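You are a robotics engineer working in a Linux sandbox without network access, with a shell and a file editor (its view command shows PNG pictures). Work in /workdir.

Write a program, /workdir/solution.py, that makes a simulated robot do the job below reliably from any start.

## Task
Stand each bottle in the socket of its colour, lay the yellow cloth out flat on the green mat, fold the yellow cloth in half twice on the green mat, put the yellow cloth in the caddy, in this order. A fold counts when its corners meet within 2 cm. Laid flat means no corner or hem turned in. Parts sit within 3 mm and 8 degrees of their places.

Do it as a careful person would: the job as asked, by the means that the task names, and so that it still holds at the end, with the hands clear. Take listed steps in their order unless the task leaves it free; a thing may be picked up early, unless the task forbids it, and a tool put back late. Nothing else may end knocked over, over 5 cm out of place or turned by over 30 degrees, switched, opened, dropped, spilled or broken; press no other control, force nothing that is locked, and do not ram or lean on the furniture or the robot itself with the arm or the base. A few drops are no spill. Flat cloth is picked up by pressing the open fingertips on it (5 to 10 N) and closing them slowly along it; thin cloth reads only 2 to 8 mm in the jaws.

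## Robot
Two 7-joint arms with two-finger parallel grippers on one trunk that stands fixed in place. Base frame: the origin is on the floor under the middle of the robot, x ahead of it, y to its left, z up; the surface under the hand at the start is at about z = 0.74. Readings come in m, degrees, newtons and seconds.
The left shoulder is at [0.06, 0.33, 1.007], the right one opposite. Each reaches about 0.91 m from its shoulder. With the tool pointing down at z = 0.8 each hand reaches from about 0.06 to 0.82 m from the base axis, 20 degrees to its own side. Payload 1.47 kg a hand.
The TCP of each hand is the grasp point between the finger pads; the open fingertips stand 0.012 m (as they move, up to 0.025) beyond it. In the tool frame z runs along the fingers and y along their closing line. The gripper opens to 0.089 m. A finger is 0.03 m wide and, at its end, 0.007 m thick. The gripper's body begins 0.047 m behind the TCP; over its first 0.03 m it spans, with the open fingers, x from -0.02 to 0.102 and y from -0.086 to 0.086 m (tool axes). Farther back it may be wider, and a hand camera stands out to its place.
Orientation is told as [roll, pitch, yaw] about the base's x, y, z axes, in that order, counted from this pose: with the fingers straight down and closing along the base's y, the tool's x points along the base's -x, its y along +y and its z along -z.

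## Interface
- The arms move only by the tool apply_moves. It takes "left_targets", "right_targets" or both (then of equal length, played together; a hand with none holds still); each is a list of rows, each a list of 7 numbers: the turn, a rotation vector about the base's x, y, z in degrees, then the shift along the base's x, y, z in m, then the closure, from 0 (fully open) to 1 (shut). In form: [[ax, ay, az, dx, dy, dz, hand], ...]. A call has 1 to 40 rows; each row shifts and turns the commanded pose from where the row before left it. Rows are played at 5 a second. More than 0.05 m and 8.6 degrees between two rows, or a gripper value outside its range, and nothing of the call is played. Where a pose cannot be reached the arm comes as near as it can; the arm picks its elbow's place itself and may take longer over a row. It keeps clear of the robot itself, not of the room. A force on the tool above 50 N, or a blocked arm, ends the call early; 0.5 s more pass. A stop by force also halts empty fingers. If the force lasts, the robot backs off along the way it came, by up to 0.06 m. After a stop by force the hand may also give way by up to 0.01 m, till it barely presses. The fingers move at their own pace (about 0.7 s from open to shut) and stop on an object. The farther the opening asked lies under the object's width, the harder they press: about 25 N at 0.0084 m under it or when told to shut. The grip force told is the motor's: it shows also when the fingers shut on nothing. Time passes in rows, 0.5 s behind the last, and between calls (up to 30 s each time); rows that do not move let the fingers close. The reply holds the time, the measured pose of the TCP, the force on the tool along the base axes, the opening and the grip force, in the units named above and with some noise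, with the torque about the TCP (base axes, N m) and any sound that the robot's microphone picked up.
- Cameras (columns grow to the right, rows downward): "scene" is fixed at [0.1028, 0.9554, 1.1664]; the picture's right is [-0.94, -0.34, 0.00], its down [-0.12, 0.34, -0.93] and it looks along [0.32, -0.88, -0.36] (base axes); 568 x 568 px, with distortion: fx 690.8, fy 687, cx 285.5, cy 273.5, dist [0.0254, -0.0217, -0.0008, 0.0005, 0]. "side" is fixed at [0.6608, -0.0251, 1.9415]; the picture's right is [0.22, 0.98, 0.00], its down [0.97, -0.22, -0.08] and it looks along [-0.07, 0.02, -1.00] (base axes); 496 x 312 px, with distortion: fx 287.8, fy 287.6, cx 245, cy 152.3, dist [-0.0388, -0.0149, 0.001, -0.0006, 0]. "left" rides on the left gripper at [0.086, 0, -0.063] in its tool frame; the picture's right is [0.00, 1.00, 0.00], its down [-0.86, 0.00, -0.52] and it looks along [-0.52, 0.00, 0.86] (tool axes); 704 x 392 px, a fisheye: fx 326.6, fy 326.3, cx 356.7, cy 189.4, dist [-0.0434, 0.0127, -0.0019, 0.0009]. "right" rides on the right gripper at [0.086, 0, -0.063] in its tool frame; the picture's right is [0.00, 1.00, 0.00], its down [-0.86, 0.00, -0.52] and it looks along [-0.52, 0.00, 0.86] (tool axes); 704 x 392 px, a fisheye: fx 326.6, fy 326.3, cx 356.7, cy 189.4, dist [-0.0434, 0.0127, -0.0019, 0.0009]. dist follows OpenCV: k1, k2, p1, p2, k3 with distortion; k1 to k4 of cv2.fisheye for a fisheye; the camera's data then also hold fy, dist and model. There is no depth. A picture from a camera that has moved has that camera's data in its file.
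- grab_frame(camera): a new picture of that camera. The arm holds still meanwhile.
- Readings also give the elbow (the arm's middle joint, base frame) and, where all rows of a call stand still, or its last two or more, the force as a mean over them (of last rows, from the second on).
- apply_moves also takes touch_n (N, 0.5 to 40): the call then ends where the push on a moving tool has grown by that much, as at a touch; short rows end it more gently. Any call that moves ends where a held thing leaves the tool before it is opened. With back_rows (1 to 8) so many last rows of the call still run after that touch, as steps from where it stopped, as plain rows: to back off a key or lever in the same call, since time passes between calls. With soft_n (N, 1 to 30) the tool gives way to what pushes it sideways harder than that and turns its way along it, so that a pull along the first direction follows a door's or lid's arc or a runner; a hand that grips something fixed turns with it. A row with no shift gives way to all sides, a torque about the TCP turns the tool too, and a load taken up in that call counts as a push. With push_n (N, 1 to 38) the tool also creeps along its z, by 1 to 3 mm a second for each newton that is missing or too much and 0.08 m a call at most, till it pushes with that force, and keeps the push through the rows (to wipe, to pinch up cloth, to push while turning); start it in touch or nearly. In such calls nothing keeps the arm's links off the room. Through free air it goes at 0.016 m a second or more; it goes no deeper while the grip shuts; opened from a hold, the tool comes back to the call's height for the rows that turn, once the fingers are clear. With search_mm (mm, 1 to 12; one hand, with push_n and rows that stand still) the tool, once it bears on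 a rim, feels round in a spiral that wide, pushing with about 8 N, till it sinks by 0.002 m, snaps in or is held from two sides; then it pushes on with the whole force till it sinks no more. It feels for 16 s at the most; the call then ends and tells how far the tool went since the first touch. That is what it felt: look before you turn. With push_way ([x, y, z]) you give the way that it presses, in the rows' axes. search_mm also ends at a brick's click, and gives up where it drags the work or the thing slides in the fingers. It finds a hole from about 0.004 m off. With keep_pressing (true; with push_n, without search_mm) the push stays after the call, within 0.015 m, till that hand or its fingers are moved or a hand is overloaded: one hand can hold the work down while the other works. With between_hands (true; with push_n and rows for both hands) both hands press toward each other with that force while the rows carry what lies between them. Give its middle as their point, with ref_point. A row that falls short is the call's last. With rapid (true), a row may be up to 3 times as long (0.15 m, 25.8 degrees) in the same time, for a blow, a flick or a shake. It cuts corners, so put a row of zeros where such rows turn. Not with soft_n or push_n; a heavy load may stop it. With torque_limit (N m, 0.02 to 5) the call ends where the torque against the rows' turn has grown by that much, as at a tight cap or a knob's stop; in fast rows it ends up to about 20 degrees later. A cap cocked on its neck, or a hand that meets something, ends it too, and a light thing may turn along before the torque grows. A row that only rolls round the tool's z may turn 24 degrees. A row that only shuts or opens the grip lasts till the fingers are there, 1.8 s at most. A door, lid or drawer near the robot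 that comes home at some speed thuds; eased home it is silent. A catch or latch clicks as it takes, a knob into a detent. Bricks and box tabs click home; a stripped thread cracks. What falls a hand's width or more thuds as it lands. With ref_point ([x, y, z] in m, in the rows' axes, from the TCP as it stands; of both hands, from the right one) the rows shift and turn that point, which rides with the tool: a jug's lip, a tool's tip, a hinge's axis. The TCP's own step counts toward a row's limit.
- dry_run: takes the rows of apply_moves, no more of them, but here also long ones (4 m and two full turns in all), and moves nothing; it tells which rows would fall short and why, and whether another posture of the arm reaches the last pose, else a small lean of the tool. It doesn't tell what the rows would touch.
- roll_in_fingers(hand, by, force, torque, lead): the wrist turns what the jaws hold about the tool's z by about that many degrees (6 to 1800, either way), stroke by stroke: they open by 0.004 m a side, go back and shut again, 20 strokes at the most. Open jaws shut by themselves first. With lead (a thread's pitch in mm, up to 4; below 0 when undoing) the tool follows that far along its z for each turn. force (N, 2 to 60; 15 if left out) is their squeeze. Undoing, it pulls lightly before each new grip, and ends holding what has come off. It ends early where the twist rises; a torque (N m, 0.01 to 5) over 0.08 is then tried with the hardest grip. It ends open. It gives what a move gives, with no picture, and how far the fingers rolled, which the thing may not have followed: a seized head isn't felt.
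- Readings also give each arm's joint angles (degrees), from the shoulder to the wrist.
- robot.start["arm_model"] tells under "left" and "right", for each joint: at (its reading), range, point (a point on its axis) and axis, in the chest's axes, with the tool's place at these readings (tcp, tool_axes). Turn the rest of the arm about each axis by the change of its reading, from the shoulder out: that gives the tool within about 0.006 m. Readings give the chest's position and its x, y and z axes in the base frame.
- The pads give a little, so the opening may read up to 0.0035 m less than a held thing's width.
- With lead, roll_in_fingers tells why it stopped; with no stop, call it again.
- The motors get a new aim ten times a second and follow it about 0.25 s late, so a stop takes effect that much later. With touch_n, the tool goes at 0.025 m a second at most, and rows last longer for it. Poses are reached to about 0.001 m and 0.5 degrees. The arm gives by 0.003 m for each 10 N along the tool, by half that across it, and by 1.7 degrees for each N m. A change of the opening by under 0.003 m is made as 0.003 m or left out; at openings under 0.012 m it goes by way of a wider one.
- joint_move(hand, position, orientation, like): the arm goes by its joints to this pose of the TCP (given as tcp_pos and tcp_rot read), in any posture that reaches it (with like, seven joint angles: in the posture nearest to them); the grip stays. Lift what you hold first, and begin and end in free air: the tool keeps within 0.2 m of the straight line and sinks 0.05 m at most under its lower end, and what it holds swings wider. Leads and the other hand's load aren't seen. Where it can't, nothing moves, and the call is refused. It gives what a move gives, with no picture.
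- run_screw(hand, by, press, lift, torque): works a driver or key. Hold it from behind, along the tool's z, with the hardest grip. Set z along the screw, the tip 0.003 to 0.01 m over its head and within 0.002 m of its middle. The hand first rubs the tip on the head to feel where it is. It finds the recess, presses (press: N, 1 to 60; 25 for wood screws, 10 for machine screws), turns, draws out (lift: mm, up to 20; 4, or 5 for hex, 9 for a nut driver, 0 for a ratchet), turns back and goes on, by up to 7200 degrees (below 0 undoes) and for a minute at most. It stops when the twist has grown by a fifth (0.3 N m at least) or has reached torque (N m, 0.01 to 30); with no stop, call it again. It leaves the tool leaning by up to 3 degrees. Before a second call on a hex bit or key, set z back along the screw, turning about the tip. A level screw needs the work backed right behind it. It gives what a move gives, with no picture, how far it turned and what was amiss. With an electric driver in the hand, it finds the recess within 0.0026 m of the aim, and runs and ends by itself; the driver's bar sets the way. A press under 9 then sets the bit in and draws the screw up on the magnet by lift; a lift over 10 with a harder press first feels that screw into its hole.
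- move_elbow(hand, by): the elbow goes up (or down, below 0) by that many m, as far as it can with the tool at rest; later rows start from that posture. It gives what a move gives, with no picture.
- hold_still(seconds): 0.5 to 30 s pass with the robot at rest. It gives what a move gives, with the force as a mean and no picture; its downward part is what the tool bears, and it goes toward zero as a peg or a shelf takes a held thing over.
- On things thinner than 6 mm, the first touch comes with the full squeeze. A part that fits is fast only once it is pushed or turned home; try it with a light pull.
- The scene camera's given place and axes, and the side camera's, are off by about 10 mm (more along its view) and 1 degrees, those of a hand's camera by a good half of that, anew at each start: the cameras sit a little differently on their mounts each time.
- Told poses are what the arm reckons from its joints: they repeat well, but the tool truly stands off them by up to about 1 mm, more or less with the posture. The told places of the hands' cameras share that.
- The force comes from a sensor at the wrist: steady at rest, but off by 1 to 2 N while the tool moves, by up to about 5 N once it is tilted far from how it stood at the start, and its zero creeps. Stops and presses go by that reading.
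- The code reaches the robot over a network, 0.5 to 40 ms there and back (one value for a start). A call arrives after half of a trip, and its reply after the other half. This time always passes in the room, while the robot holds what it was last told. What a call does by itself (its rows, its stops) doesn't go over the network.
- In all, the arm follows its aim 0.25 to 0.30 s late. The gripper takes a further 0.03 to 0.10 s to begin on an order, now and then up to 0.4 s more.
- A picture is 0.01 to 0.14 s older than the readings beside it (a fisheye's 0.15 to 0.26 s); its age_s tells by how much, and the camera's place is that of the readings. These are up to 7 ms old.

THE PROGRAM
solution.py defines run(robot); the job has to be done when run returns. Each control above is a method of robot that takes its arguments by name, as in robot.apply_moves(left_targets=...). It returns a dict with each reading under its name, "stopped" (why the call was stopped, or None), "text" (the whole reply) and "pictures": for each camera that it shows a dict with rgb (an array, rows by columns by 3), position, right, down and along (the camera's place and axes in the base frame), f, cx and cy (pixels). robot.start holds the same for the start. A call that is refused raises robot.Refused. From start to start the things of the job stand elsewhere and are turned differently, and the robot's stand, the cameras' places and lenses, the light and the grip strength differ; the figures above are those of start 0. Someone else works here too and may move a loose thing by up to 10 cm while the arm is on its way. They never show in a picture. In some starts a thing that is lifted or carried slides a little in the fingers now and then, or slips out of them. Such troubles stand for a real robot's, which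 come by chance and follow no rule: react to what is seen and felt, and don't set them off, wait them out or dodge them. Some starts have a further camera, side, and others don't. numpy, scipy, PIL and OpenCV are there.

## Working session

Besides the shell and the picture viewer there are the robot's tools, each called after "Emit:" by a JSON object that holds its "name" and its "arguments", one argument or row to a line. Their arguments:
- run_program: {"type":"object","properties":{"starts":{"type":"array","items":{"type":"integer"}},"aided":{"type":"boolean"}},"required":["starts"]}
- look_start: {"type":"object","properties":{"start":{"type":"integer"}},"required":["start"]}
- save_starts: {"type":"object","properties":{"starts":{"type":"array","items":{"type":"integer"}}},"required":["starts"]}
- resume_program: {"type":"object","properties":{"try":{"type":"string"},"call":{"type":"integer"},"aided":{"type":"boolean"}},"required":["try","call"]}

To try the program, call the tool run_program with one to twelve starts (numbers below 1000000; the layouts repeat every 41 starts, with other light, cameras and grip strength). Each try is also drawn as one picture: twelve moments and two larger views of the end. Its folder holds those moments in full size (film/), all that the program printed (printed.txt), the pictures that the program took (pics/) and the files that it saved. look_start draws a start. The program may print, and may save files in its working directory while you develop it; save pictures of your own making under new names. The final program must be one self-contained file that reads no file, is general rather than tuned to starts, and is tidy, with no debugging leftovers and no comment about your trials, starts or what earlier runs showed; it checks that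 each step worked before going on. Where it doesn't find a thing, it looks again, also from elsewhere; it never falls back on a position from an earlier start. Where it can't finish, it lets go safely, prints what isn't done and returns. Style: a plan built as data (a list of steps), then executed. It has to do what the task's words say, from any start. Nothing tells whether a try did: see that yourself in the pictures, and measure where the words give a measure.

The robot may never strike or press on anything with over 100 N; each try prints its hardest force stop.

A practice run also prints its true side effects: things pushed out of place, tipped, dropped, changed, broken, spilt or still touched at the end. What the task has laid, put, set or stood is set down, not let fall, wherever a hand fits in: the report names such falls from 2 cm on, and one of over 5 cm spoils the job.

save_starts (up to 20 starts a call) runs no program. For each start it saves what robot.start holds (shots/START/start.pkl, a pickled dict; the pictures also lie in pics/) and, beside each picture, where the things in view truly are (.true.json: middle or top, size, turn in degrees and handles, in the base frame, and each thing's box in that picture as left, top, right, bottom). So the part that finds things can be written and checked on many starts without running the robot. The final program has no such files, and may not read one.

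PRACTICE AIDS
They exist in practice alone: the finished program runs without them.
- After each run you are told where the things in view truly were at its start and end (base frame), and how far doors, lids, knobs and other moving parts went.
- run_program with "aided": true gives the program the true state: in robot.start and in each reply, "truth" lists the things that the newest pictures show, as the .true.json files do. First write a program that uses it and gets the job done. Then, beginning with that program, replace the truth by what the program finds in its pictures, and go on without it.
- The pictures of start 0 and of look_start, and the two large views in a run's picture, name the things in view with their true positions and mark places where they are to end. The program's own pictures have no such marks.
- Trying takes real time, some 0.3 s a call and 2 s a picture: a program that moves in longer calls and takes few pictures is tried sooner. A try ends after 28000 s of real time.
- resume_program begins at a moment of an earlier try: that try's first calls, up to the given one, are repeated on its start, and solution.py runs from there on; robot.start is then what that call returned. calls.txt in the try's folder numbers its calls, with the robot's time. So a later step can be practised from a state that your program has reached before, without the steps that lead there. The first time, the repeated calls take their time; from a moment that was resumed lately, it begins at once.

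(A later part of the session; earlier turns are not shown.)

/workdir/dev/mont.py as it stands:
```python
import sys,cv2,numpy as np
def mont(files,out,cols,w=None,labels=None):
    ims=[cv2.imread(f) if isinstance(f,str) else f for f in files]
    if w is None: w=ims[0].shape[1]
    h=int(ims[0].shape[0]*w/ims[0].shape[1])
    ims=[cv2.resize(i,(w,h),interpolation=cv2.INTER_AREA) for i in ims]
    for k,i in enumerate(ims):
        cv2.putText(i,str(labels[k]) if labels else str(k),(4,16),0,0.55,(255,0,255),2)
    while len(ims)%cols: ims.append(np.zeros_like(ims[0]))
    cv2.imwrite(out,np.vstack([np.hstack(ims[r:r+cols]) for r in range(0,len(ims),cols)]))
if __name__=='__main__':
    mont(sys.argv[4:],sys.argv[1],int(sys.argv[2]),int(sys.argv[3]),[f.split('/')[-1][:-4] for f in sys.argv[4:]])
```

```bash
cd /workdir; cat dev/src/50_spread.py dev/src/60_fold.py dev/src/70_plan.py
```

```text
# ---------------------------------------------------------------- handling the cloth

CORNER_GAP, CORNER_DEPTH = 0.045, 0.016
HANG = 0.35                                 # fingertips that high hold a hem with the cloth clear of the table


def obstacles(job):
    """Points on the bottles and along the caddy's rim."""
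    corners = caddy_corners(job.caddy)
    rim = np.vstack([np.linspace(a, b, 25) for a, b in zip(corners, np.roll(corners, -1, axis=0))])
    return np.vstack([bottle_points(job.bottles), at(rim, RIM), at(rim, RIM / 2)])


def lane(job):
    """The y of the middle of the strip of the mat that the cloth is worked on."""
    left, right = job.mat[1][1], caddy_corners(job.caddy)[:, 1].max()
    return max(left - 0.03 - CLOTH / 2, right + 0.06 + CLOTH / 2)


def pinch_pose(hand, xy, yaw, gap, points):
    """The pose of the open fingertips on the table round xy that leans least, or None."""
    for lean in sorted(range(-36, 37, 4), key=abs):
        pose = Pose(at(xy + heading(yaw) * np.clip(lean / 15, -1, 1) * 0.008, 0.015 * abs(np.sin(np.radians(lean)))),
                    yaw, lean * heading(yaw), gap)
        if slack(hand, pose) > 0.002 and yaw_fits(hand, pose) and clearance(pose, points) > 0.004:
            return pose
    return None


def press(job, poses, force, onward=()):
    """Sets the fingertips on the cloth with that force, the elbows placed for the stations that follow."""
    arms = job.arms
    if None in poses.values():
        raise Trouble("the hands can't get at the cloth")
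    arms.travel({h: above(h, p) for h, p in poses.items()})
    for hand, pose in poses.items():
        arms.tuck(hand, [pose, *(station[hand] for station in onward)])
    arms.go({h: [p.shifted(0.05 * UP), p.shifted(0.014 * UP)] for h, p in poses.items()})
    arms.go({h: p.shifted(0.003 * UP) for h, p in poses.items()}, step=0.004, touch_n=3)
    arms.play({h: [[0] * 6 + [p.gap]] * 3 for h, p in poses.items()}, push_n=force, push_way=[0, 0, -1])


def pinch(job, poses, onward=(), toward=np.zeros(2)):
    """Presses the open fingertips on the cloth and closes them slowly along it; the one toward that way stays put."""
    press(job, poses, 7.5, onward)
    gaps = (*np.arange(max(p.gap for p in poses.values()) - 0.004, 0.011, -0.004), 0.0)
    rows = [[0, 0, 0, *(toward * (0.002 if gap else 0.004)), 0, gap] for gap in gaps]
    job.arms.play({h: rows for h in poses}, push_n=7.5, push_way=[0, 0, -1])
    if not all(job.arms.holds(h) for h in poses):
        raise Trouble("the fingers missed the cloth")


def carry(job, stations, **options):
    """Takes the hands that hold the cloth through these stations."""
    hands = list(stations[0])
    job.arms.go({h: [reachable(h, replace(s[h], gap=0.0)) for s in stations] for h in hands}, **options)
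    if job.arms.lost or not all(job.arms.holds(h) for h in hands):
        raise Trouble("the cloth slipped from the fingers")


def drape(job, hand):
    """Lifts the cloth clear with one hand and lays it down lengthwise in the lane."""
    pose, near, y = job.arms.pose(hand), job.mat[0][0], lane(job) - 0.08 * (hand == "right")
    tips = (at(pose.tip, max(pose.tip[2] - TABLE, 0.3)), at((near + 0.06, y), 0.47), at((near + 0.09, y), 0.34),
            at((near + 0.3, y + 0.02), 0.025))
    job.aim, job.laid_by = vec(near + 0.17, y), []
    carry(job, [{hand: Pose(tip, pose.yaw)} for tip in tips], step=0.03)
    job.arms.set_gap([hand], 0.03, rest=1)


# ---------------------------------------------------------------- spreading the cloth

@dataclass
class Grasp:
    """Both hands' poses at two corners of the cloth, and their yaws once it hangs between them."""
    poses: dict
    yaws: dict
    corners: tuple
    worth: float


def corner_poses(hand, corner, turn, points):
    """Ways to pinch a corner that is then to be turned by about so much: (cost, pose, yaw at the end)."""
    for end in (90.0 * SIDE[hand], 270.0 * SIDE[hand]):
        for skew in (0, -15, 15, -30, 30):
            centre = corner.place + CORNER_DEPTH * corner.inward
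            pose = pinch_pose(hand, centre, end - turn + skew, CORNER_GAP, points)
            if pose:
                yield abs(skew) / 60 + (norm(pose.lean) / 36) ** 2 + 0.3 * (abs(end) > 180), pose, end


def plan_grasp(job, cloth):
    """The most promising two corners that the hands can pinch, or None."""
    points, corners = obstacles(job), [c for c in cloth.corners() if c.promise > -1]
    options = []
    for first, second in permutations(corners, 2):
        held = [any(norm(corner.place - xy) < 0.07 for xy in job.laid_by) for corner in (first, second)]
        worth = first.promise + second.promise + cloth.hem_promise(first, second) - 4 * all(held)
        options += [(worth, first, second, 1), (worth - 1.0, second, first, -1)]
    best = None
    for worth, right, left, face in sorted(options, key=lambda o: -o[0]):
        swing = wrap(90 - bearing(left.place - right.place))
        if abs(swing) > 115 or (best and worth < best.worth):
            continue
        ways = []
        for hand, corner in zip(HANDS, (left, right)):
            turn = swing + wrap(90 + 90 * face - bearing(corner.inward) - swing, -45 * face * SIDE[hand])
            ways.append(list(corner_poses(hand, corner, turn, points)))
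        for (a, p, p_end), (b, q, q_end) in sorted(((x, y) for x in ways[0] for y in ways[1]), key=lambda w: w[0][0] + w[1][0]):
            if min(clearance(p, gripper_points(q)), clearance(q, gripper_points(p))) > 0.02:
                value = worth - a - b - (swing / 115) ** 2
                if not best or value > best.worth:
                    best = Grasp({"left": p, "right": q}, {"left": p_end, "right": q_end}, (left, right), value)
                break
    return best


def between_hands(yaws, x, y, span, height, turn=0, roll=0, lean=0):
    """Poses for the hands that hold a hem across the table: turned outward, leaning inward and back."""
    return {h: reachable(h, Pose(at((x, y + SIDE[h] * span / 2), height), yaws[h] + SIDE[h] * turn,
                                 vec(-lean, -SIDE[h] * roll), 0.0)) for h in HANDS}


def spread(job, grasp):
    """Lifts the cloth by two corners, draws it taut, and pulls it onto the table over the front edge."""
    arms, near, y = job.arms, job.mat[0][0], lane(job)
    pinch(job, grasp.poses, [between_hands(grasp.yaws, 0.40, y, span, HANG, roll=28) for span in (0.2, 0.38)])
    hem = grasp.poses["left"].tip - grasp.poses["right"].tip
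    eased = {h: arms.pose(h).shifted(-0.015 * SIDE[h] * unit(hem)) for h in HANDS}
    carry(job, [{h: p.shifted(lift * UP) for h, p in eased.items()} for lift in (0.02, 0.08)], step=0.03)
    span = np.clip(norm(hem) - 0.04, 0.19, 0.3)
    carry(job, [between_hands(grasp.yaws, 0.40, y, span, HANG, roll=28)])
    carry(job, [between_hands(grasp.yaws, 0.40, y, 0.44, HANG, roll=28)], step=0.003, touch_n=2)
    span = norm(arms.pose("left").tip - arms.pose("right").tip) - 0.008
    y += max(span - CLOTH, 0) / 3
    depth = CLOTH + 0.042 if span < CLOTH + 0.02 else 0.8 * CLOTH
    job.aim = vec(near + depth - CLOTH / 2, y)
    stations = [(-0.05, HANG - 0.03, 0, 28, 0), (-0.05, min(depth, CLOTH) - 0.10, 0, 28, 0), (0.07, 0.11, 20, 20, 5),
                (depth - 0.10, 0.06, 40, 10, -5), (depth - 0.02, 0.03, 45, 0, -25), (depth - 0.03, 0.014, 45, 0, -30)]
    carry(job, [between_hands(grasp.yaws, near + x, y, span, *rest) for x, *rest in stations], step=0.03)
    job.laid_by = [arms.pose(h).tip[:2] for h in HANDS]
    arms.set_gap(HANDS, 0.04, rest=1)
    arms.go({h: reachable(h, arms.pose(h).shifted(0.06 * UP)) for h in HANDS}, step=0.02)


def shake_out(job, corners, depth, gap):
    """Lifts the cloth by the first of these corners that a hand gets at, else by its middle, and lays it down anew."""
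    points = obstacles(job)
    spots = [(c.place + depth * c.inward, bearing(c.inward)) for c in corners]
    spots += [(job.cloth.middle, way) for way in (0, 45, 90, 135)]
    poses = ((hand, pinch_pose(hand, xy, wrap(way + 90 + flip, 180 * SIDE[hand]), gap, points))
             for xy, way in spots for hand in HANDS for flip in (0, 180))
    hand, pose = next(((h, p) for h, p in poses if p), ("left", None))
    job.rest(OTHER[hand])
    pinch(job, {hand: pose})
    drape(job, hand)


def unfold(job):
    """Takes the top layer alone, by a narrow pinch at the loose corner, so that the folds fall open."""
    job.folded, job.spreads = False, []
    shake_out(job, sorted(job.cloth.corners(), key=lambda c: c.place[0]), 0.028, 0.03)


def draw_back(job, length):
    """Presses on the two near corners and draws the cloth toward the robot, so that the far ones trail out flat."""
    cloth, box = job.cloth, job.cloth.box()
    left, right = sorted(box[np.argsort(box[:, 0])[:2]], key=lambda corner: -corner[1])
    way = across(unit(left - right))
    poses = {h: reachable(h, Pose(at(corner + 0.035 * unit(cloth.middle - corner)), bearing(way * -1) + 90 * SIDE[h], gap=0.0))
             for h, corner in zip(HANDS, (left, right))}
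    press(job, poses, 3)
    job.arms.play({h: [[0, 0, 0, *(way * length / 8), 0, 0]] * 8 for h in HANDS}, push_n=3, push_way=[0, 0, -1])


def iron(job, corner, flaw):
    """Holds the cloth down with one fingertip while the other one, as the hand opens, strokes a corner out."""
    arms, inward, points = job.arms, unit(job.cloth.middle - corner), obstacles(job)
    stroke = min(2 * flaw + 0.028, 0.072)
    holding, yaws = corner + (stroke + 0.014) * inward, bearing(inward) + np.arange(-630, 631, 180)
    ends = ((hand, pinch_pose(hand, holding - (0.012 + stroke) / 2 * inward, yaw, 0.012 + stroke, points))
            for hand in HANDS for yaw in sorted(yaws, key=lambda y: abs(y - arms.pose(hand).yaw)))
    hand, end = next(((h, p) for h, p in ends if p), ("left", None))
    job.rest(OTHER[hand])
    job.rise(hand, height=HOVER)
    press(job, {hand: end and end.shifted(np.append(stroke / 2 * inward, 0), gap=0.012)}, 6)
    rows = [[0, 0, 0, *(-0.002 * inward), 0, gap] for gap in np.arange(0.016, end.gap + 0.001, 0.004)]
    arms.play({hand: rows}, push_n=6, push_way=[0, 0, -1])


def flatten(job):
    """Does what brings the cloth nearer to lying flat."""
    cloth, job.fold_way = job.cloth, None
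    if job.folded and cloth.area < 0.7 * CLOTH ** 2:
        return unfold(job)
    if cloth.fits(CLOTH, CLOTH, 0.025, 0.02, 0.045) and job.touch_ups < 3:
        job.touch_ups += 1
        flawed = [(corner, flaw) for corner, flaw in cloth.corner_flaws() if flaw > 0.007]
        room = min(cloth.box()[:, 0].min() - job.mat[0][0] - 0.015, 0.045)
        if room > 0.012 and job.touch_ups == 1:
            draw_back(job, room)
        else:
            for corner, flaw in flawed:
                iron(job, corner, flaw)
        return
    if cloth.area > 0.93 * CLOTH ** 2:
        job.laid_by = []
    job.touch_ups = 0
    job.spreads.append(cloth.area)
    stuck = len(job.spreads) > 3 and max(job.spreads[-3:]) < min(job.spreads[-4] + 0.03 * CLOTH ** 2, 0.93 * CLOTH ** 2)
    grasp = None if stuck else plan_grasp(job, cloth)
    if grasp:
        spread(job, grasp)
    else:
        corners = sorted(cloth.corners(), key=lambda c: -c.promise)
        job.spreads += [0.0] * 3
        shake_out(job, corners[len(job.spreads) % max(len(corners), 1):], CORNER_DEPTH, CORNER_GAP)


def on_mat(job):
    box = job.cloth.box()
    return ((box > job.mat[0] - 0.008) & (box < job.mat[1] + 0.008)).all()


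def lies_flat(job):
    """The more has been tried, the less is asked of the corners' tips."""
    flaw = 0.008 + 0.001 * job.touch_ups + min(0.001 * len(job.spreads), 0.005)
    return on_mat(job) and job.cloth.fits(CLOTH, CLOTH, 0.010, 0.014, flaw)


# ---------------------------------------------------------------- folding the cloth

# The ways of the fingertips that pull two hanging halves over the front edge onto the mat: x from it, height, lean.
FIRST_LAY = ((-0.05, 0.16, 0), (-0.05, 0.06, 0), (0.01, 0.04, 20), (0.07, 0.025, 35), (0.195, 0.016, 40))
SECOND_LAY = ((-0.07, 0.235, 10), (-0.07, 0.125, 15), (0.01, 0.055, 20), (0.07, 0.028, 35), (0.25, 0.02, 35))
SECOND_GAPS = (0.058, 0.052, 0.064)         # the openings that the strip is pinched with, try by try
DIAGONAL = 38                               # the hand's tilt at which the strip hangs by its diagonal


def midline(cloth):
    """The middles of the right and the left side of the cloth's box."""
    box = cloth.box()
    middles = (box + np.roll(box, 1, axis=0)) / 2
    right = np.argmin(middles[:, 1])
    return middles[right], middles[right - 2]


def leave_fold(job, hands, gap, back):
    """Opens with the lower finger staying where it is, and draws the fingers out from the fold."""
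    arms, ways = job.arms, {}
    job.folded = True
    for hand in hands:
        pose = arms.pose(hand)
        rising = pose.axes[:, 1] * np.sign(pose.axes[2, 1])
        ways[hand] = pose.shifted(rising * gap / 2, gap=gap)
    arms.play({h: [[0, 0, 0, *(p.tip - arms.pose(h).tip) / 2, gap]] * 2 for h, p in ways.items()})
    arms.go({h: [reachable(h, p.shifted(vec(*-back * unit(p.lean), rise))) for rise in (0.005, 0.08)]
             for h, p in ways.items()}, step=0.03)


def fold_first(job):
    """Lifts the cloth by both ends of its midline and pulls the two halves onto the mat together."""
    arms, near, points = job.arms, job.mat[0][0], obstacles(job)
    right, left = midline(job.cloth)
    way = unit(left - right)
    pinch(job, {"left": pinch_pose("left", left - 0.025 * way, bearing(way), 0.05, points),
                "right": pinch_pose("right", right + 0.025 * way, bearing(way) - 180, 0.05, points)})
    span = norm(arms.pose("left").tip[:2] - arms.pose("right").tip[:2]) - 0.002
    yaws = {h: 90.0 * SIDE[h] for h in HANDS}
    carry(job, [between_hands(yaws, *(left + right) / 2, span, 0.16)], step=0.025)
    job.aim = vec(near + 0.12, lane(job))
    carry(job, [between_hands(yaws, near + x, lane(job), span, height, lean=lean) for x, height, lean in FIRST_LAY], step=0.025)
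    leave_fold(job, HANDS, 0.024, 0.035)


def over_the_edge(job, slant):
    """The left hand's stations that lay down a cloth hanging by its diagonal; the hand is tilted sideways by slant."""
    near, y = job.mat[0][0], job.mat[1][1] - 0.15
    return [{"left": Pose.of(at((near + x, y), height), Rotation.from_euler("zxy", (90, -slant, lean), degrees=True), 90)}
            for x, height, lean in SECOND_LAY]


def lay_down(job, stations, way):
    """Lets the hanging cloth come to rest at the first station, lays it down that way and lets go."""
    job.aim = stations[-1]["left"].tip[:2] - 0.1 * way
    carry(job, stations[:1], step=0.02, rest=6)
    carry(job, stations[1:], step=0.02)
    job.fold_way = way
    leave_fold(job, ["left"], 0.028, 0.03)


def fold_second(job):
    """Lifts the strip by the middle of its fold, so that it hangs by its diagonal, and pulls it onto the mat."""
    arms, (right, left) = job.arms, midline(job.cloth)
    forward, gap = -across(unit(left - right)), SECOND_GAPS[job.pinches % len(SECOND_GAPS)]
    job.pinches, job.relaid = job.pinches + 1, 0
    job.rest("right")
    pose = pinch_pose("left", (left + right) / 2 + (CLOTH / 4 - 0.021) * forward, bearing(forward) + 180, gap, obstacles(job))
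    stations = over_the_edge(job, DIAGONAL)
    pinch(job, {"left": pose}, stations)
    if arms.gap("left") > 0.0095:
        arms.play({"left": [[0] * 6 + [g] for g in np.arange(0.016, gap + 0.005, 0.004)]}, push_n=7.5, push_way=[0, 0, -1])
        raise Trouble("the cloth bunched in the fingers")
    carry(job, [{"left": pose.shifted(SECOND_LAY[0][1] * UP, lean=DIAGONAL * forward)}], step=0.02)
    lay_down(job, stations, vec(1, 0))


def lift_by_corner(job, onward):
    """Takes all four layers at the corner where the folds meet, and lifts until they hang."""
    box, outline = job.cloth.box(), job.cloth.outline
    k = np.argmax(box @ job.fold_way)
    out = unit(box[k] - box[k - 2])
    corner = box[k] + out * ((outline - box[k]) @ out).max()
    job.rest("right")
    pose = pinch_pose("left", corner - 0.01 * out, wrap(bearing(out) + 90, 150), 0.044, obstacles(job))
    pinch(job, {"left": pose}, onward, toward=-out)
    if job.arms.gap("left") < 0.0028:
        job.arms.set_gap(["left"], 0.044, rest=1)
        raise Trouble("the fingers missed some of the layers")
    carry(job, [{"left": Pose(at(corner - back * out, height), pose.yaw, -lean * out)}
                for back, height, lean in ((0.035, 0.05, 10), (0.15, 0.21, 0), (0.17, 0.27, 0))], step=0.02)


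def even_out(job):
    """Lets the layers hang straight from the corner that joins them, and lays them down anew."""
    job.relaid += 1
    stations = over_the_edge(job, 0)
    lift_by_corner(job, stations)
    lay_down(job, stations, vec(1, 0))


def folded_once(job):
    return on_mat(job) and job.cloth.fits(CLOTH / 2, CLOTH, 0.012, np.array([0.012, 0.012, 0.018, 0.018]), 0.012)


def folded_twice(job):
    return on_mat(job) and job.cloth.fits(CLOTH / 2, CLOTH / 2, 0.012, 0.016, 0.014)


def quartered(job):
    """Whether the cloth is folded twice, or near enough to be evened out."""
    rough = job.relaid < 2 and job.cloth.fits(CLOTH / 2, CLOTH / 2, 0.035, 0.06, 0.06)
    return job.fold_way is not None and (rough or folded_twice(job))


# ---------------------------------------------------------------- into the caddy

# The way that lays the hanging cloth along the tray's diagonal: how far from its middle to the free corner, height, lean.
TRAY_LAY = ((-0.115, 0.26, 0), (-0.115, 0.212, 0), (-0.075, 0.178, 5), (0.025, 0.08, 20), (0.10, 0.024, 30))


def stow(job):
    """Brings the folded cloth in over the tray's free corner, and lays it down from the bottles toward that corner."""
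    job.look_at_caddy("left")
    way = turned(unit(sum(FREE_WALLS)), job.caddy[2])
    yaw = min(wrap(bearing(way) + vec(90, 270), 150), key=lambda yaw: abs(yaw - 150))
    entry, *stations = [{"left": Pose(at(job.caddy[:2] + along * way, height), yaw, -lean * way)}
                        for along, height, lean in ((0.06, 0.27, 0), *TRAY_LAY)]
    lift_by_corner(job, [entry, *stations])
    carry(job, [entry], step=0.025)
    lay_down(job, stations, way)


def stowed(job):
    inside = abs(turned(job.cloth.outline - job.caddy[:2], -job.caddy[2])) < TRAY + 0.004
    return inside.all() and job.cloth.fits(CLOTH / 2, CLOTH / 2, 0.014, 0.018, 0.018)


# ---------------------------------------------------------------- the plan

@dataclass(frozen=True)
class Step:
    name: str
    do: Callable                            # one try at it
    done: Callable                          # whether it has worked, by what was last seen
    tries: int


PLAN = (
    Step("stand each bottle in its socket", stand_bottle, bottles_stand, 20),
    Step("make room for the cloth", make_room, has_room, 5),
    Step("lay the cloth out flat", flatten, lies_flat, 20),
    Step("fold the cloth in half", fold_first, folded_once, 6),
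    Step("fold the cloth in half again", fold_second, quartered, 5),
    Step("even out the layers", even_out, folded_twice, 8),
    Step("put the caddy back in its place", put_caddy_back, caddy_is_back, 5),
    Step("put the cloth in the caddy", stow, stowed, 4),
)


def let_go_safely(job, failures):
    """Sets down what the hands hold and takes them up."""
    arms = job.arms
    last = next((h for h in HANDS if arms.holds(h)), "left")
    for hand in (OTHER[last], last):
        pose = arms.pose(hand)
        with suppress(*failures):
            if hand == last and arms.holds(hand):
                if arms.gap(hand) > 0.018:
                    arms.go({hand: replace(pose, tip=at(pose.tip, RIM))}, step=0.005, touch_n=4)
                elif pose.tip[2] > TABLE + 0.04:
                    job.rest(OTHER[hand])
                    drape(job, hand)
        with suppress(*failures):
            if arms.asked_gap[hand] == 0:
                arms.set_gap([hand], min(arms.gap(hand) + 0.02, OPEN), rest=1)
            job.rise(hand)


def look_over(job, failures):
    """Looks for what is not known, and at the cloth once the bottles stand. Tells whether all was found."""
    for _ in range(4):
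        try:
            if len(job.bottles) < len(BOTTLES):
                survey(job)
            if bottles_stand(job):
                job.look_at_cloth()
            return True
        except failures as trouble:
            print(f"Looking again: {trouble}")
            let_go_safely(job, failures)
    return False


def next_step(job, index):
    """Goes on past the steps that have worked, or back to one whose result is gone."""
    if not bottles_stand(job):
        return 0
    while index < len(PLAN) and PLAN[index].done(job):
        index += 1
    while 0 < index < len(PLAN) and not PLAN[index - 1].done(job):
        index -= 1
    return index


def run(robot):
    job, failures = Job(robot), (Trouble, robot.Refused)
    index, tries = 0, Counter()
    while look_over(job, failures):
        index = next_step(job, index)
        if index == len(PLAN) or tries[index] == PLAN[index].tries:
            break
        tries[index] += 1
        try:
            PLAN[index].do(job)
        except failures as trouble:
            print(f"Trouble at '{PLAN[index].name}': {trouble}")
            let_go_safely(job, failures)
    for step in PLAN[index:]:
        print(f"Not done: {step.name}")
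```

```bash
cd /workdir; for f in dbg rep res snap w1 w2 lim s1 b7; do echo "#### $f"; cat dev/$f.py; done
```

```text
#### dbg


# ---- development logging (not part of the final program)
import time as _time, pickle as _pickle
_play, _look = Arms.play, Arms.look
_T0 = _time.time()
def _log_play(self, rows, **options):
    t = _time.time(); guess = {}
    for h, r in rows.items():
        q = self.angles(h); tcp, ax = self.chain[h].solve(q)[:2]
        for row in r:
            tcp = tcp + row[3:6]; ax = Rotation.from_rotvec(row[:3], degrees=True).as_matrix() @ ax; q = self.chain[h].track(q, tcp, ax)
        guess[h] = self.chain[h].solve(q)[3][1][1:].round(2)
    try:
        _play(self, rows, **options)
    finally:
        L = self.reply
        x = [l[:100] for l in L['text'].split('\n') if not any(l.startswith(k) for k in ('time_s', 'left_', 'right_', 'chest', 'stops so', 'hardest press', 'left joints allow', 'right joints allow')) and 'as was asked' not in l]
        if VERBOSE or x:
            print('   . n%d t%.1f r%.0f' % (len(next(iter(rows.values()))), L['time_s'], _time.time() - t),
                  *['%s%s y%.0f l%s F%s g%.1f b%s p%s' % (h[0], self.pose(h).tip.round(4).tolist(), self.pose(h).yaw, self.pose(h).lean.round().tolist(), L[h + '_force'], L[h + '_finger_gap'] * 1000, self.chain[h].solve(self.angles(h))[3][1][1:].round(2), guess[h]) for h in rows],
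                  'TOUCH' if self.touched else '', *x)
def _log_look(self, hand):
    r = self.robot.grab_frame(camera=hand)
    self.truth = r.get('truth')
    self.count = getattr(self, 'count', 0) + 1
    v = View(r['pictures'][hand], self.mount[hand]); v.truth = self.truth; v.number = self.count
    if SAVE:
        _pickle.dump(dict(picture=r['pictures'][hand], hand=hand, mount=self.mount[hand].copy(), truth=self.truth, t=self.reply['time_s'],
                          state={k: x for k, x in self.reply.items() if k not in ('pictures', 'truth')}), open('v%03d.pkl' % self.count, 'wb'))
    return v
_tuck = Arms.tuck
def _log_tuck(self, hand, way):
    q = self.angles(hand); t = _time.time(); t0 = self.reply['time_s']
    n = _tuck(self, hand, way)
    if VERBOSE and self.reply['time_s'] != t0:
        print('   . tuck', hand, q.round().tolist(), self.angles(hand).round().tolist(), self.chain[hand].solve(self.angles(hand))[3].round(2).tolist(), 't%.1f r%.0f' % (self.reply['time_s'], _time.time() - t), self.reply['stopped'] or '')
    return n
Arms.tuck = _log_tuck
Arms.play, Arms.look = _log_play, _log_look
VERBOSE, SAVE = True, True
def true_thing(truth, name):
    if isinstance(truth, dict): truth = truth.get('things', truth)
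    return next((t for t in truth or [] if t['name'] == name), None)
def spy(arms, cam='scene'):
    r = arms.robot.grab_frame(camera=cam)
    c = true_thing(r.get('truth'), 'yellow cloth')
    if c: print('   CLOTH', c['own_corners'], c['lies_open'], c['top_z'])
    return c

import sys as _sys
class _Quiet:
    """sends everything to log.txt; only lines that start with # are printed"""
    def __init__(self): self.f = open('log.txt', 'w'); self.out = _sys.stdout; self.line = ''
    def write(self, s):
        self.f.write(s); self.f.flush(); self.line += s
        while '\n' in self.line:
            l, self.line = self.line.split('\n', 1)
            if l.startswith(('#', 'Not done')): self.out.write(l + '\n'); self.out.flush()
    def flush(self): pass
_sys.stdout = _Quiet()
np.set_printoptions(suppress=True, precision=4, linewidth=200)
def revive(robot, run):
    """a Job with the mounts and caddy of an earlier run"""
    import glob, re
    job = Job(robot)
    for f in sorted(glob.glob('/workdir/runs/%s/v*.pkl' % run))[8:]:
        d = _pickle.load(open(f, 'rb')); job.arms.mount[d['hand']][:] = d['mount']
    return job
def which(robot, runs):
    """the earlier run that this resumed one continues"""
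    import os
    s = os.getcwd().split('start')[-1]
    return next(r for r in runs if r.endswith('start' + s))
#### rep
# ---- reports for development
import os as _os
START=int(_os.getcwd().split('start')[-1]); VAR=START//41
NAMES={'blue':'bike wash bottle','green':'wet lube bottle','orange':'chain cleaner bottle','white':'dry lube bottle','purple':'frame polish bottle','red':'tyre sealant bottle'}
_lac=Job.look_at_cloth; LAST=['start']
def _rep(job):
    n0=getattr(job.arms,'count',0)
    _lac(job); c=job.cloth; t=true_thing(job.arms.truth,'yellow cloth')
    o='# look %d%s %s A%.2f'%(job.arms.count,'+'*((job.arms.count-n0)//2-1),LAST[0],c.area/CLOTH**2)
    if c.area>0.9*CLOTH**2 or LAST[0][:4] in('fold','stow','put_','even'): o+=' box %s f%d'%(' '.join('%d'%round(x*1000) for x in c.sides()),round(c.flaw()*1000))
    if t:
        k=np.array(t['own_corners']); P=[(i,j) for i in range(4) for j in range(i)]
        d=np.sort([norm(k[i]-k[j]) for i,j in P]); e=np.sort([norm((k[i]-k[j])[:2]) for i,j in P]); I=lambda v:' '.join('%d'%round(x*1000) for x in v)
        o+=' |%.2f z %s'%(t['lies_open'],I(k[:,2]-0.74))
        if LAST[0]=='fold_first': o+=' d %s'%I(d[:2])
        elif LAST[0] in('fold_second','stow','put_caddy_back','even_out'): o+=' d %s xy %s'%(I(d[-1:]),I(e[-1:]))
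        elif t['lies_open']>0.9: o+=' d %s'%I(d[[0,1,4,5]])
    print(o+' t%d'%job.arms.reply['time_s'])
Job.look_at_cloth=_rep
def _named(f):
    def g(job,*a):
        LAST[0]=f.__name__; print('==',f.__name__,'call?',job.arms.reply['time_s'])
        try: return f(job,*a)
        except Trouble as e: print('# TROUBLE',f.__name__,str(e)[:70],'t%d'%job.arms.reply['time_s']); raise
    g.__name__=f.__name__; return g
_spread=spread
def spread(job,g):
    LAST[0]='spread'; t=true_thing(job.arms.truth,'yellow cloth')
    if t:
        k=np.array(t['own_corners'])[:,:2]; LAST[0]+='(%s)'%','.join('%d'%np.argmin(norm(k-c.place))+('' if norm(k-c.place).min()<0.012 else '?') for c in g.corners)
    _spread(job,g)
unfold=_named(unfold); draw_back=_named(draw_back); iron=_named(iron); shake_out=_named(shake_out)
_survey=survey
def survey(job):
    try: _survey(job)
    except Trouble as e: print('# TROUBLE survey',e,[b.name for b in job.bottles]); raise
_fit_caddy=fit_caddy
def fit_caddy(v,*a):
    r=_fit_caddy(v,*a); print('   caddy',r,len(v)); return r
def replan(): 
    global PLAN
    PLAN=tuple(replace(s,do=_named(globals()[s.do.__name__]),done=globals()[s.done.__name__]) for s in PLAN)
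_run=run
def run(robot):
    replan(); _run(robot); print('# real %.0f'%(_time.time()-_T0))
#### res
def bottles_stand(job): return True
def resumed(robot, run):
    """a Job as the run had it"""
    import glob
    job=revive(robot,run); job.arms.truth=None
    ds=[_pickle.load(open(f,'rb')) for f in sorted(glob.glob('/workdir/runs/%s/v*.pkl'%run))[:8]]
    views=[View(d['picture'],job.arms.mount[d['hand']]) for d in ds]
    job.caddy=job.home=fit_caddy(views,spot_caddy(views[:2]))[0]; job.mat=find_mat(views[:2]); job.bottles=find_bottles(views[2:],job.caddy[:2],0.3)
    job.aim=vec(job.mat[0][0]+0.13,lane(job))
    return job
def snap(job):
    r=job.arms.robot.grab_frame(camera='scene'); c=true_thing(r.get('truth'),'yellow cloth')
    if c: print('# ',(np.array(c['own_corners'])-job.arms.pose('left').tip).round(3).tolist())
RUN=int(_os.getcwd().split('/')[-1].split('_')[0]) if _os.getcwd().split('/')[-1][0].isdigit() else 0
#### snap
def corners_now(job):
    r=job.arms.robot.grab_frame(camera='scene'); c=true_thing(r.get('truth'),'yellow cloth')
    return None if not c else np.array(c['own_corners'])
def snap(job,tag,hand='left'):
    k=corners_now(job); p=job.arms.pose(hand)
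    if k is not None: print('# ',tag,'g%.1f'%(job.arms.gap(hand)*1000),*[','.join('%d'%round(1000*x) for x in c-p.tip) for c in k],'D%d'%(1000*norm(k[:,None]-k).max()))
#### w1
def shovel(job,way,gap,beyond,t,hand='left',cap=20,force=7.5):
    box, outline = job.cloth.box(), job.cloth.outline
    k = np.argmax(box @ way); out = unit(box[k] - box[k - 2]); corner = box[k] + out * ((outline - box[k]) @ out).max()
    job.rest(OTHER[hand]); yaw=wrap(bearing(out) + 90, 180*SIDE[hand])
    inner=corner+(beyond-gap)*out
    def P(g): return Pose(at(inner+g/2*out,t/2),yaw,-out*min(np.degrees(np.arcsin(min(t/max(g,1e-3),1))),cap),g)
    print('#',corner,out); 
    press(job,{hand:P(gap)},force); snap(job,'pressed')
    job.arms.follow({hand:[P(g) for g in (*np.arange(gap,0.011,-0.004),0.0)]},push_n=force,push_way=[0,0,-1]); snap(job,'shut')
    return P(0),corner,out
def run(robot):
    job=resumed(robot,'045_start%d'%START); job.look_at_cloth(); LAST[0]='stow'; arms=job.arms
    for gap,beyond,t in ((0.056,0.008,0.007),(0.044,0.006,0.007)):
        pose,corner,out=shovel(job,vec(-1,0),gap,beyond,t)
        def st(*ss): carry(job,[{'left':Pose(at(corner-back*out,h),pose.yaw,-lean*out)} for back,h,lean in ss],step=0.02)
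        st((0.05,0.05,0)); snap(job,'lifted'); arms.look('left')
        st((0.15,0.20,0),(0.25,0.23,0)); snap(job,'hang')
        st((0.25,0.20,0),(0.21,0.17,5),(0.11,0.075,20),(0.03,0.02,25)); snap(job,'laid')
        leave_fold(job,['left'],0.03,0.03); job.look_at_cloth()
#### w2
def swing(job,hand='left'):
    arms=job.arms; right,left=midline(job.cloth); mid=(left+right)/2; job.rest('right')
    start=Pose(at(mid),bearing(left-right)+90,gap=OPEN)
    end=Pose(at((job.mat[0][0]+0.18,job.mat[1][1]-0.24)),90.0,gap=OPEN)
    press(job,{hand:start},4,[{hand:end}])
    arms.follow({hand:[start]+between(start,end,20)},push_n=4,push_way=[0,0,-1]); job.aim=end.tip[:2]
def fold2(job,yaws,rolls,inset=(0.025,0.021),gap=0.056):
    arms,near=job.arms,job.mat[0][0]; right,left=midline(job.cloth); way=unit(left-right); turn=bearing(way)-90
    spots={'left':left-inset[0]*way,'right':right+inset[1]*way}
    span=norm(spots['left']-spots['right'])-0.002; y=job.mat[1][1]-0.24
    def pair(x,y,h,lean=0): return {k:Pose.of(at((x,y+SIDE[k]*span/2),h),Rotation.from_euler('zxy',(yaws[k],-SIDE[k]*rolls[k],lean),degrees=True),yaws[k],0.0) for k in HANDS}
    poses={h:Pose(at(spots[h]-SIDE[h]*way*min(rolls[h]/15,1)*0.008,0.015*np.sin(np.radians(rolls[h]))),yaws[h]+turn,-SIDE[h]*rolls[h]*way,gap) for h in HANDS}
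    span=norm((poses['left'].tip-poses['right'].tip)[:2])-0.002
    st=[pair(near+x,y,h,l) for x,h,l in FIRST_LAY[:-1]+((0.25,0.02,40),)]
    print('# clear %.3f'%clearance(poses['left'],gripper_points(poses['right'])))
    pinch(job,poses,st); snap(job,'shut'); print('# gaps',arms.gap('left'),arms.gap('right'))
    carry(job,[pair(*(left+right)/2,0.17)],step=0.025); snap(job,'hang')
    carry(job,st[:2],step=0.025); snap(job,'dip')
    carry(job,st[2:],step=0.025); snap(job,'laid'); job.aim=vec(near+0.17,y)
    leave_fold(job,HANDS,0.028,0.035)
def run(robot):
    job=resumed(robot,'045_start%d'%START); job.look_at_cloth(); LAST[0]='fold_first'
    swing(job); job.look_at_cloth(); LAST[0]='fold_second'
    fold2(job,{'left':270,'right':-270},{'left':14,'right':14}); job.look_at_cloth()
#### lim
PLAN=tuple(replace(s,tries=n) for s,n in zip(PLAN,(12,2,9,2,3,3,2,2)))
#### s1
def bottles_stand(job): return len(job.bottles)==6
def has_room(job): return True
def caddy_is_back(job): return folded_twice(job)
#### b7
from off import *
import os; H=float(os.environ.get("H",0.21)); ims=[]
for a in sys.argv[2:]:
  rr,_,which=a.partition(':')
  for r in sorted(glob.glob('/workdir/runs/%s'%rr)):
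    vs,M=loadrun(r.split('/')[-1])
    for l in open(r+'/log.txt'):
        if l.startswith('# look'):
            n=int(l.split()[2].rstrip("+")); vv=vs[n-2:n]
            if which and str(n) not in which.split(',') and l.split()[3] not in which.split(','): continue
            c=Cloth(vv,mat_of(vs)); im=cloth_pic(vv,c,truth=tt(vv[0].truth,'yellow cloth'),box=c.area>0.09 or 'fold' in l,half=H,cell=H/150)
            cv2.putText(im,r.split('start')[1]+':%d '%n+l.split()[3],(30,16),0,0.5,(0,255,255)); ims.append(im)
mont(ims,'m1.png',int(sys.argv[1]))
```

```bash
cd /workdir; ls runs/067_start83 runs/067_start83/pics runs/067_start83/film; cat runs/067_start83/log.txt | cut -c1-330 | tail -32; tail -45 runs/067_start83/calls.txt | cut -c1-100; cat dev/scn.py
```

```text
runs/067_start83:
calls.txt
film
film.png
log.txt
pics
printed.txt
solution.py
v001.pkl
v002.pkl
v003.pkl
v004.pkl
v005.pkl
v006.pkl

runs/067_start83/film:
00_146s.png
01_156s.png
02_166s.png
03_177s.png
04_187s.png
05_198s.png
06_198s.png
07_201s.png
08_205s.png
09_209s.png
10_221s.png
11_221s.png

runs/067_start83/pics:
096_right.json
096_right.png
099_left.json
099_left.png
100_right.json
100_right.png
115_left.json
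115_left.png
116_right.json
116_right.png
128_scene.json
128_scene.png
130_scene.json
130_scene.png
132_scene.json
132_scene.png
134_scene.json
134_scene.png
141_left.json
141_left.png
142_right.json
142_right.png
   . n3 t161.8 r1 l[0.424, 0.3119, 0.7382] y180 l[0.0, -0.0] F[-0.1, -0.4, 0.1] g88.7 b[0.29 1.3 ] p[0.28 1.31] 
   . n20 t166.3 r19 l[0.4725, 0.2576, 0.7296] y90 l[-0.0, -0.0] F[-0.7, 0.9, 3.4] g88.7 b[0.36 1.29] p[0.36 1.29] 
   . n6 t168.1 r4 l[0.4722, 0.258, 0.9384] y90 l[-0.0, -0.0] F[-0.1, -0.2, -0.5] g88.7 b[0.37 1.32] p[0.36 1.32] 
   . tuck left [-94.0, 28.0, 113.0, 126.0, -28.0, 68.0, -58.0] [-75.0, 62.0, 111.0, 123.0, -55.0, 90.0, -36.0] [[0.17, 0.56, 1.16], [0.13, 0.53, 1.24]] t169.8 r3 
   . tuck right [-4.0, -56.0, 4.0, 149.0, 3.0, 87.0, -2.0] [-10.0, -57.0, 8.0, 149.0, 7.0, 87.0, -6.0] [[-0.15, -0.29, 1.21], [-0.16, -0.38, 1.22]] t170.9 r1 
   . n10 t174.3 r5 l[0.4663, 0.3883, 1.0318] y159 l[17.0, -0.0] F[-0.3, -0.2, -0.2] g30.7 b[0.52 1.24] p[0.53 1.24] r[0.4189, -0.0064, 1.0455] y-180 l[17.0, 0.0] F[0.1, -0.5, 0.1] g31.2 b[-0.33  1.32] p[-0.33  1.32] 
   . n5 t176.8 r3 l[0.4633, 0.4279, 1.0599] y180 l[22.0, -0.0] F[-0.2, -0.3, 0.1] g13.5 b[0.52 1.23] p[0.51 1.23] r[0.4626, 0.089, 1.0596] y-180 l[22.0, 0.0] F[0.3, -0.3, 0.1] g13.5 b[-0.27  1.31] p[-0.28  1.31] 
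# look 4 fold_first A0.53 box 156 160 314 320 f8 |0.51 z 8 9 9 1 d 4 8 t176
# clear 0.029
   . tuck right [-64.0, -20.0, 105.0, 95.0, 5.0, 64.0, 44.0] [19.0, 9.0, 37.0, 94.0, -25.0, 67.0, 62.0] [[0.13, -0.27, 1.29], [0.21, -0.32, 1.28]] t180.0 r4 
   . n3 t181.7 r2 l[0.4628, 0.4071, 1.0267] y202 l[19.0, -2.0] F[0.0, -0.3, 0.0] g22.5 b[0.5  1.25] p[0.5  1.24] r[0.4696, 0.1158, 1.0263] y-192 l[17.0, 3.0] F[0.6, -0.6, -0.2] g22.0 b[-0.31  1.26] p[-0.31  1.26] 
   . n13 t185.6 r4 l[0.4591, 0.3153, 0.8852] y297 l[6.0, -12.0] F[0.0, 0.1, -0.2] g56.0 b[0.4  1.31] p[0.4  1.31] r[0.5025, 0.229, 0.8852] y-243 l[-6.0, 12.0] F[0.0, -0.3, -0.1] g56.5 b[-0.22  1.11] p[-0.22  1.1 ] 
   . tuck left [-115.0, 34.0, 113.0, 142.0, -25.0, 48.0, 134.0] [-103.0, 57.0, 107.0, 140.0, -49.0, 62.0, 152.0] [[0.06, 0.57, 1.18], [0.04, 0.52, 1.26]] t187.3 r2 
   . tuck right [34.0, 54.0, 28.0, 52.0, -10.0, 72.0, 116.0] [46.0, 52.0, 3.0, 52.0, 11.0, 72.0, 107.0] [[0.24, -0.14, 1.15], [0.31, -0.2, 1.14]] t188.7 r2 
   . n4 t190.9 r2 l[0.4577, 0.3154, 0.7577] y297 l[6.0, -13.0] F[0.1, 0.0, -0.2] g56.0 b[0.52 1.25] p[0.52 1.25] r[0.5037, 0.2288, 0.7586] y-243 l[-6.0, 12.0] F[0.2, -0.3, -0.1] g56.5 b[-0.19  1.11] p[-0.19  1.11] 
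   . n4 t192.2 r3 l[0.4591, 0.3149, 0.7468] y297 l[6.0, -13.0] F[0.0, 0.0, -0.1] g56.0 b[0.52 1.24] p[0.52 1.24] r[0.5024, 0.2294, 0.7462] y-243 l[-6.0, 12.0] F[0.1, 0.1, -0.3] g56.5 b[-0.19  1.11] p[-0.19  1.11] 
   . n3 t194.0 r7 l[0.4596, 0.3149, 0.7427] y297 l[6.0, -12.0] F[-1.2, 0.9, 9.2] g56.8 b[0.52 1.24] p[0.52 1.24] r[0.503, 0.2303, 0.7416] y-243 l[-6.0, 13.0] F[-0.2, -0.2, 4.4] g56.0 b[-0.19  1.1 ] p[-0.19  1.11] 
   . n12 t198.3 r25 l[0.4601, 0.3147, 0.7466] y297 l[6.0, -12.0] F[-0.4, -0.7, 6.6] g10.7 b[0.52 1.24] p[0.52 1.24] r[0.5042, 0.2314, 0.7441] y-243 l[-6.0, 13.0] F[0.6, 0.5, 7.1] g4.5 b[-0.19  1.11] p[-0.19  1.1 ] 
#  shut g10.7 -138,-39,1 103,82,0 111,86,1 -134,-37,-6 D278
# gaps 0.0107 0.0045
   . n7 t201.1 r19 l[0.4782, 0.3229, 0.9058] y270 l[-0.0, -14.0] F[-0.2, -0.3, -0.3] g10.0 b[0.53 1.25] p[0.53 1.25] r[0.4765, 0.2251, 0.9032] y-270 l[-1.0, 14.0] F[0.0, 1.0, 0.0] g4.0 b[-0.22  1.21] p[-0.22  1.21] 
#  hang g10.0 -10,31,-141 8,6,-135 9,-6,-165 -8,-11,-165 D48
   . n14 t205.2 r35 l[0.2436, 0.306, 0.8001] y270 l[-12.0, -12.0] F[-0.3, 0.1, -0.4] g10.5 b[0.53 1.2 ] p[0.53 1.21] r[0.2437, 0.2103, 0.7999] y-270 l[0.0, 14.0] F[-0.3, 0.0, -0.2] g4.0 b[-0.22  1.26] p[-0.22  1.26] 
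#  dip g10.5 -14,29,-142 -9,22,-132 29,-42,-173 25,-51,-171 D93
   . n14 t208.6 r22 l[0.5428, 0.3049, 0.7604] y275 l[-39.0, -15.0] F[0.2, -1.0, 0.1] g10.5 b[0.42 1.15] p[0.42 1.15] r[0.5422, 0.2109, 0.7598] y-275 l[-23.0, 33.0] F[-0.4, 2.2, -0.1] g4.0 b[-0.25  1.05] p[-0.25  1.05] 
#  laid g10.5 -139,31,-16 -121,38,-18 -171,-46,-19 -170,-51,-17 D101
   . n2 t209.6 r7 l[0.5317, 0.3053, 0.7691] y275 l[-39.0, -15.0] F[0.0, 0.2, -0.5] g28.5 b[0.43 1.16] p[0.43 1.16] r[0.53, 0.2096, 0.7654] y-275 l[-23.0, 33.0] F[-0.4, 0.4, -0.3] g28.0 b[-0.25  1.07] p[-0.25  1.07] 
   . n5 t211.3 r6 l[0.5648, 0.317, 0.8499] y275 l[-39.0, -15.0] F[0.1, 0.2, -0.3] g28.5 b[0.39 1.17] p[0.39 1.17] r[0.5492, 0.182, 0.8456] y-275 l[-23.0, 33.0] F[0.2, 0.6, 0.0] g28.0 b[-0.27  1.11] p[-0.27  1.11] 
   . n3 t213.2 r2 l[0.5647, 0.3172, 0.9382] y275 l[-35.0, -15.0] F[0.0, 0.3, -0.3] g28.5 b[0.38 1.2 ] p[0.38 1.2 ] r[0.5495, 0.182, 0.939] y-275 l[-23.0, 34.0] F[0.0, 0.3, 0.2] g28.0 b[-0.28  1.13] p[-0.28  1.13] 
   . tuck left [-33.0, 63.0, 70.0, 50.0, -30.0, 122.0, 117.0] [-17.0, 48.0, 24.0, 52.0, -0.0, 117.0, 100.0] [[0.31, 0.38, 1.16], [0.31, 0.29, 1.19]] t215.8 r3 
   . n17 t220.6 r6 l[0.4532, 0.4278, 1.0598] y180 l[22.0, 0.0] F[0.1, -0.4, 0.1] g13.2 b[0.17 1.27] p[0.16 1.26] r[0.4525, 0.0882, 1.0609] y-180 l[22.0, 0.0] F[0.6, -0.3, -0.3] g12.7 b[-0.32  1.29] p[-0.32  1.29] 
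# look 6 fold_second A0.27 box 149 150 159 187 f23 |0.27 z 4 2 1 3 d 102 xy 102 t220
71 141.6 s apply_moves
72 142.8 s joint_move
73 145.6 s apply_moves
74 145.6 s grab_frame
75 145.6 s grab_frame
76 150.6 s joint_move
77 152.5 s apply_moves
78 152.5 s grab_frame
79 152.5 s grab_frame
80 156.1 s apply_moves
81 158.1 s apply_moves
82 159.5 s apply_moves
83 160.6 s apply_moves
84 161.8 s apply_moves
85 166.3 s apply_moves
86 168.1 s apply_moves
87 169.8 s joint_move
88 170.9 s joint_move
89 174.3 s apply_moves
90 176.8 s apply_moves
91 176.8 s grab_frame
92 176.8 s grab_frame
93 180.0 s joint_move
94 181.7 s apply_moves
95 185.6 s apply_moves
96 187.3 s joint_move
97 188.7 s joint_move
98 190.9 s apply_moves
99 192.2 s apply_moves
100 194.0 s apply_moves
101 198.3 s apply_moves
102 198.3 s grab_frame
103 201.1 s apply_moves
104 201.1 s grab_frame
105 205.2 s apply_moves
106 205.2 s grab_frame
107 208.6 s apply_moves
108 208.6 s grab_frame
109 209.6 s apply_moves
110 211.3 s apply_moves
111 213.2 s apply_moves
112 215.8 s joint_move
113 220.6 s apply_moves
114 220.6 s grab_frame
115 220.6 s grab_frame
import glob,cv2,sys,json,numpy as np
from mont import mont
# scn.py cols runs...: the scene pictures, cut round the yellow cloth
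ims=[]
for r in sys.argv[2:]:
  for f in sorted(glob.glob('/workdir/runs/%s/pics/*scene.png'%r)):
    if '/000' in f: continue
    im=cv2.imread(f); h=cv2.cvtColor(im,cv2.COLOR_BGR2HSV); m=((abs(h[...,0].astype(int)-23)<5)&(h[...,1]>175)).astype(np.uint8)
    n,l,st,c=cv2.connectedComponentsWithStats(m); c=c[1+np.argmax(st[1:,4])] if n>1 else (284,284)
    x,y=[int(np.clip(v-130,0,im.shape[1-i]-260)) for i,v in enumerate(c)]
    ims.append(cv2.resize(im[y:y+260,x:x+260],None,fx=1.3,fy=1.3,interpolation=cv2.INTER_CUBIC))
mont(ims,'m1.png',int(sys.argv[1]))
```

```bash
cd /workdir/dev; python3 scn.py 4 067_start83; grep -n "def fold" -A22 src_v1/60*.py | head -90
```

```text
27:def fold_first(job, cloth):
28-    """Lifts the cloth by both ends of its midline and pulls the two halves onto the table together."""
29-    arms, near, points = job.arms, job.mat[0][0], obstacles(job)
30-    right, left = midline(cloth)
31-    way = unit(left - right)
32-    poses = {"left": pinch_pose("left", left - 0.025 * way, bearing(way), 0.05, points),
33-             "right": pinch_pose("right", right + 0.025 * way, bearing(way) - 180, 0.05, points)}
34-    if None in poses.values():
35-        raise Trouble("the hands can't reach the cloth's midline")
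36-    pinch(job, poses)
37-    print("# fold1 gaps", arms.gap("left"), arms.gap("right"))
38-    span = norm(arms.pose("left").tip[:2] - arms.pose("right").tip[:2]) - 0.002
39-    yaws = {h: 90.0 * SIDE[h] for h in HANDS}
40-    carry(job, [between_hands(yaws, *cloth.middle, span, 0.16, 0, 0, 0)], step=0.025)
41-    carry(job, [between_hands(yaws, near + x, lane(job), span, height, 0, 0, lean) for x, height, lean in DRAG], step=0.025)
42-    let_go(job, HANDS, 0.024, vec(0.035, 0, 0))
43-
44-
45:def fold_second(job, cloth):
46-    """Lifts the strip by its middle, turns it and pulls its halves onto the table together."""
47-    arms, near, hand = job.arms, job.mat[0][0], "left"
48-    right, left = midline(cloth)
49-    job.rest("right")
50-    pose = pinch_pose(hand, (left + right) / 2, bearing(left - right) + 90, 0.055, obstacles(job))
51-    pinch(job, {hand: pose})
52-    print("# fold2 gap", arms.gap(hand))
53-    carry(job, [{hand: pose.shifted(0.17 * UP, gap=0.0)}], step=0.02)
54-    carry(job, [{hand: Pose(at((near + x, lane(job)), height), 90.0, vec(-lean, 0), 0.0)} for x, height, lean in DRAG], step=0.02)
55-    let_go(job, [hand], 0.03, vec(0.035, 0, 0))
56-
57-
58-# ---------------------------------------------------------------- into the caddy
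59-
60-def scoop(job, cloth):
61-    """Slides the lower finger under the last fold and shuts the upper one on it."""
62-    arms, hand, box = job.arms, "left", cloth.box()
63-    middles = (box + np.roll(box, 1, axis=0)) / 2
64-    k = np.argmax(middles[:, 0])
65-    out = unit(across(box[k - 1] - box[k]))
66-    hold = Pose(vec(0, 0, 0), bearing(out) + 90, -40 * out)
67-    rising = hold.axes[:, 1] * np.sign(hold.axes[2, 1])
```

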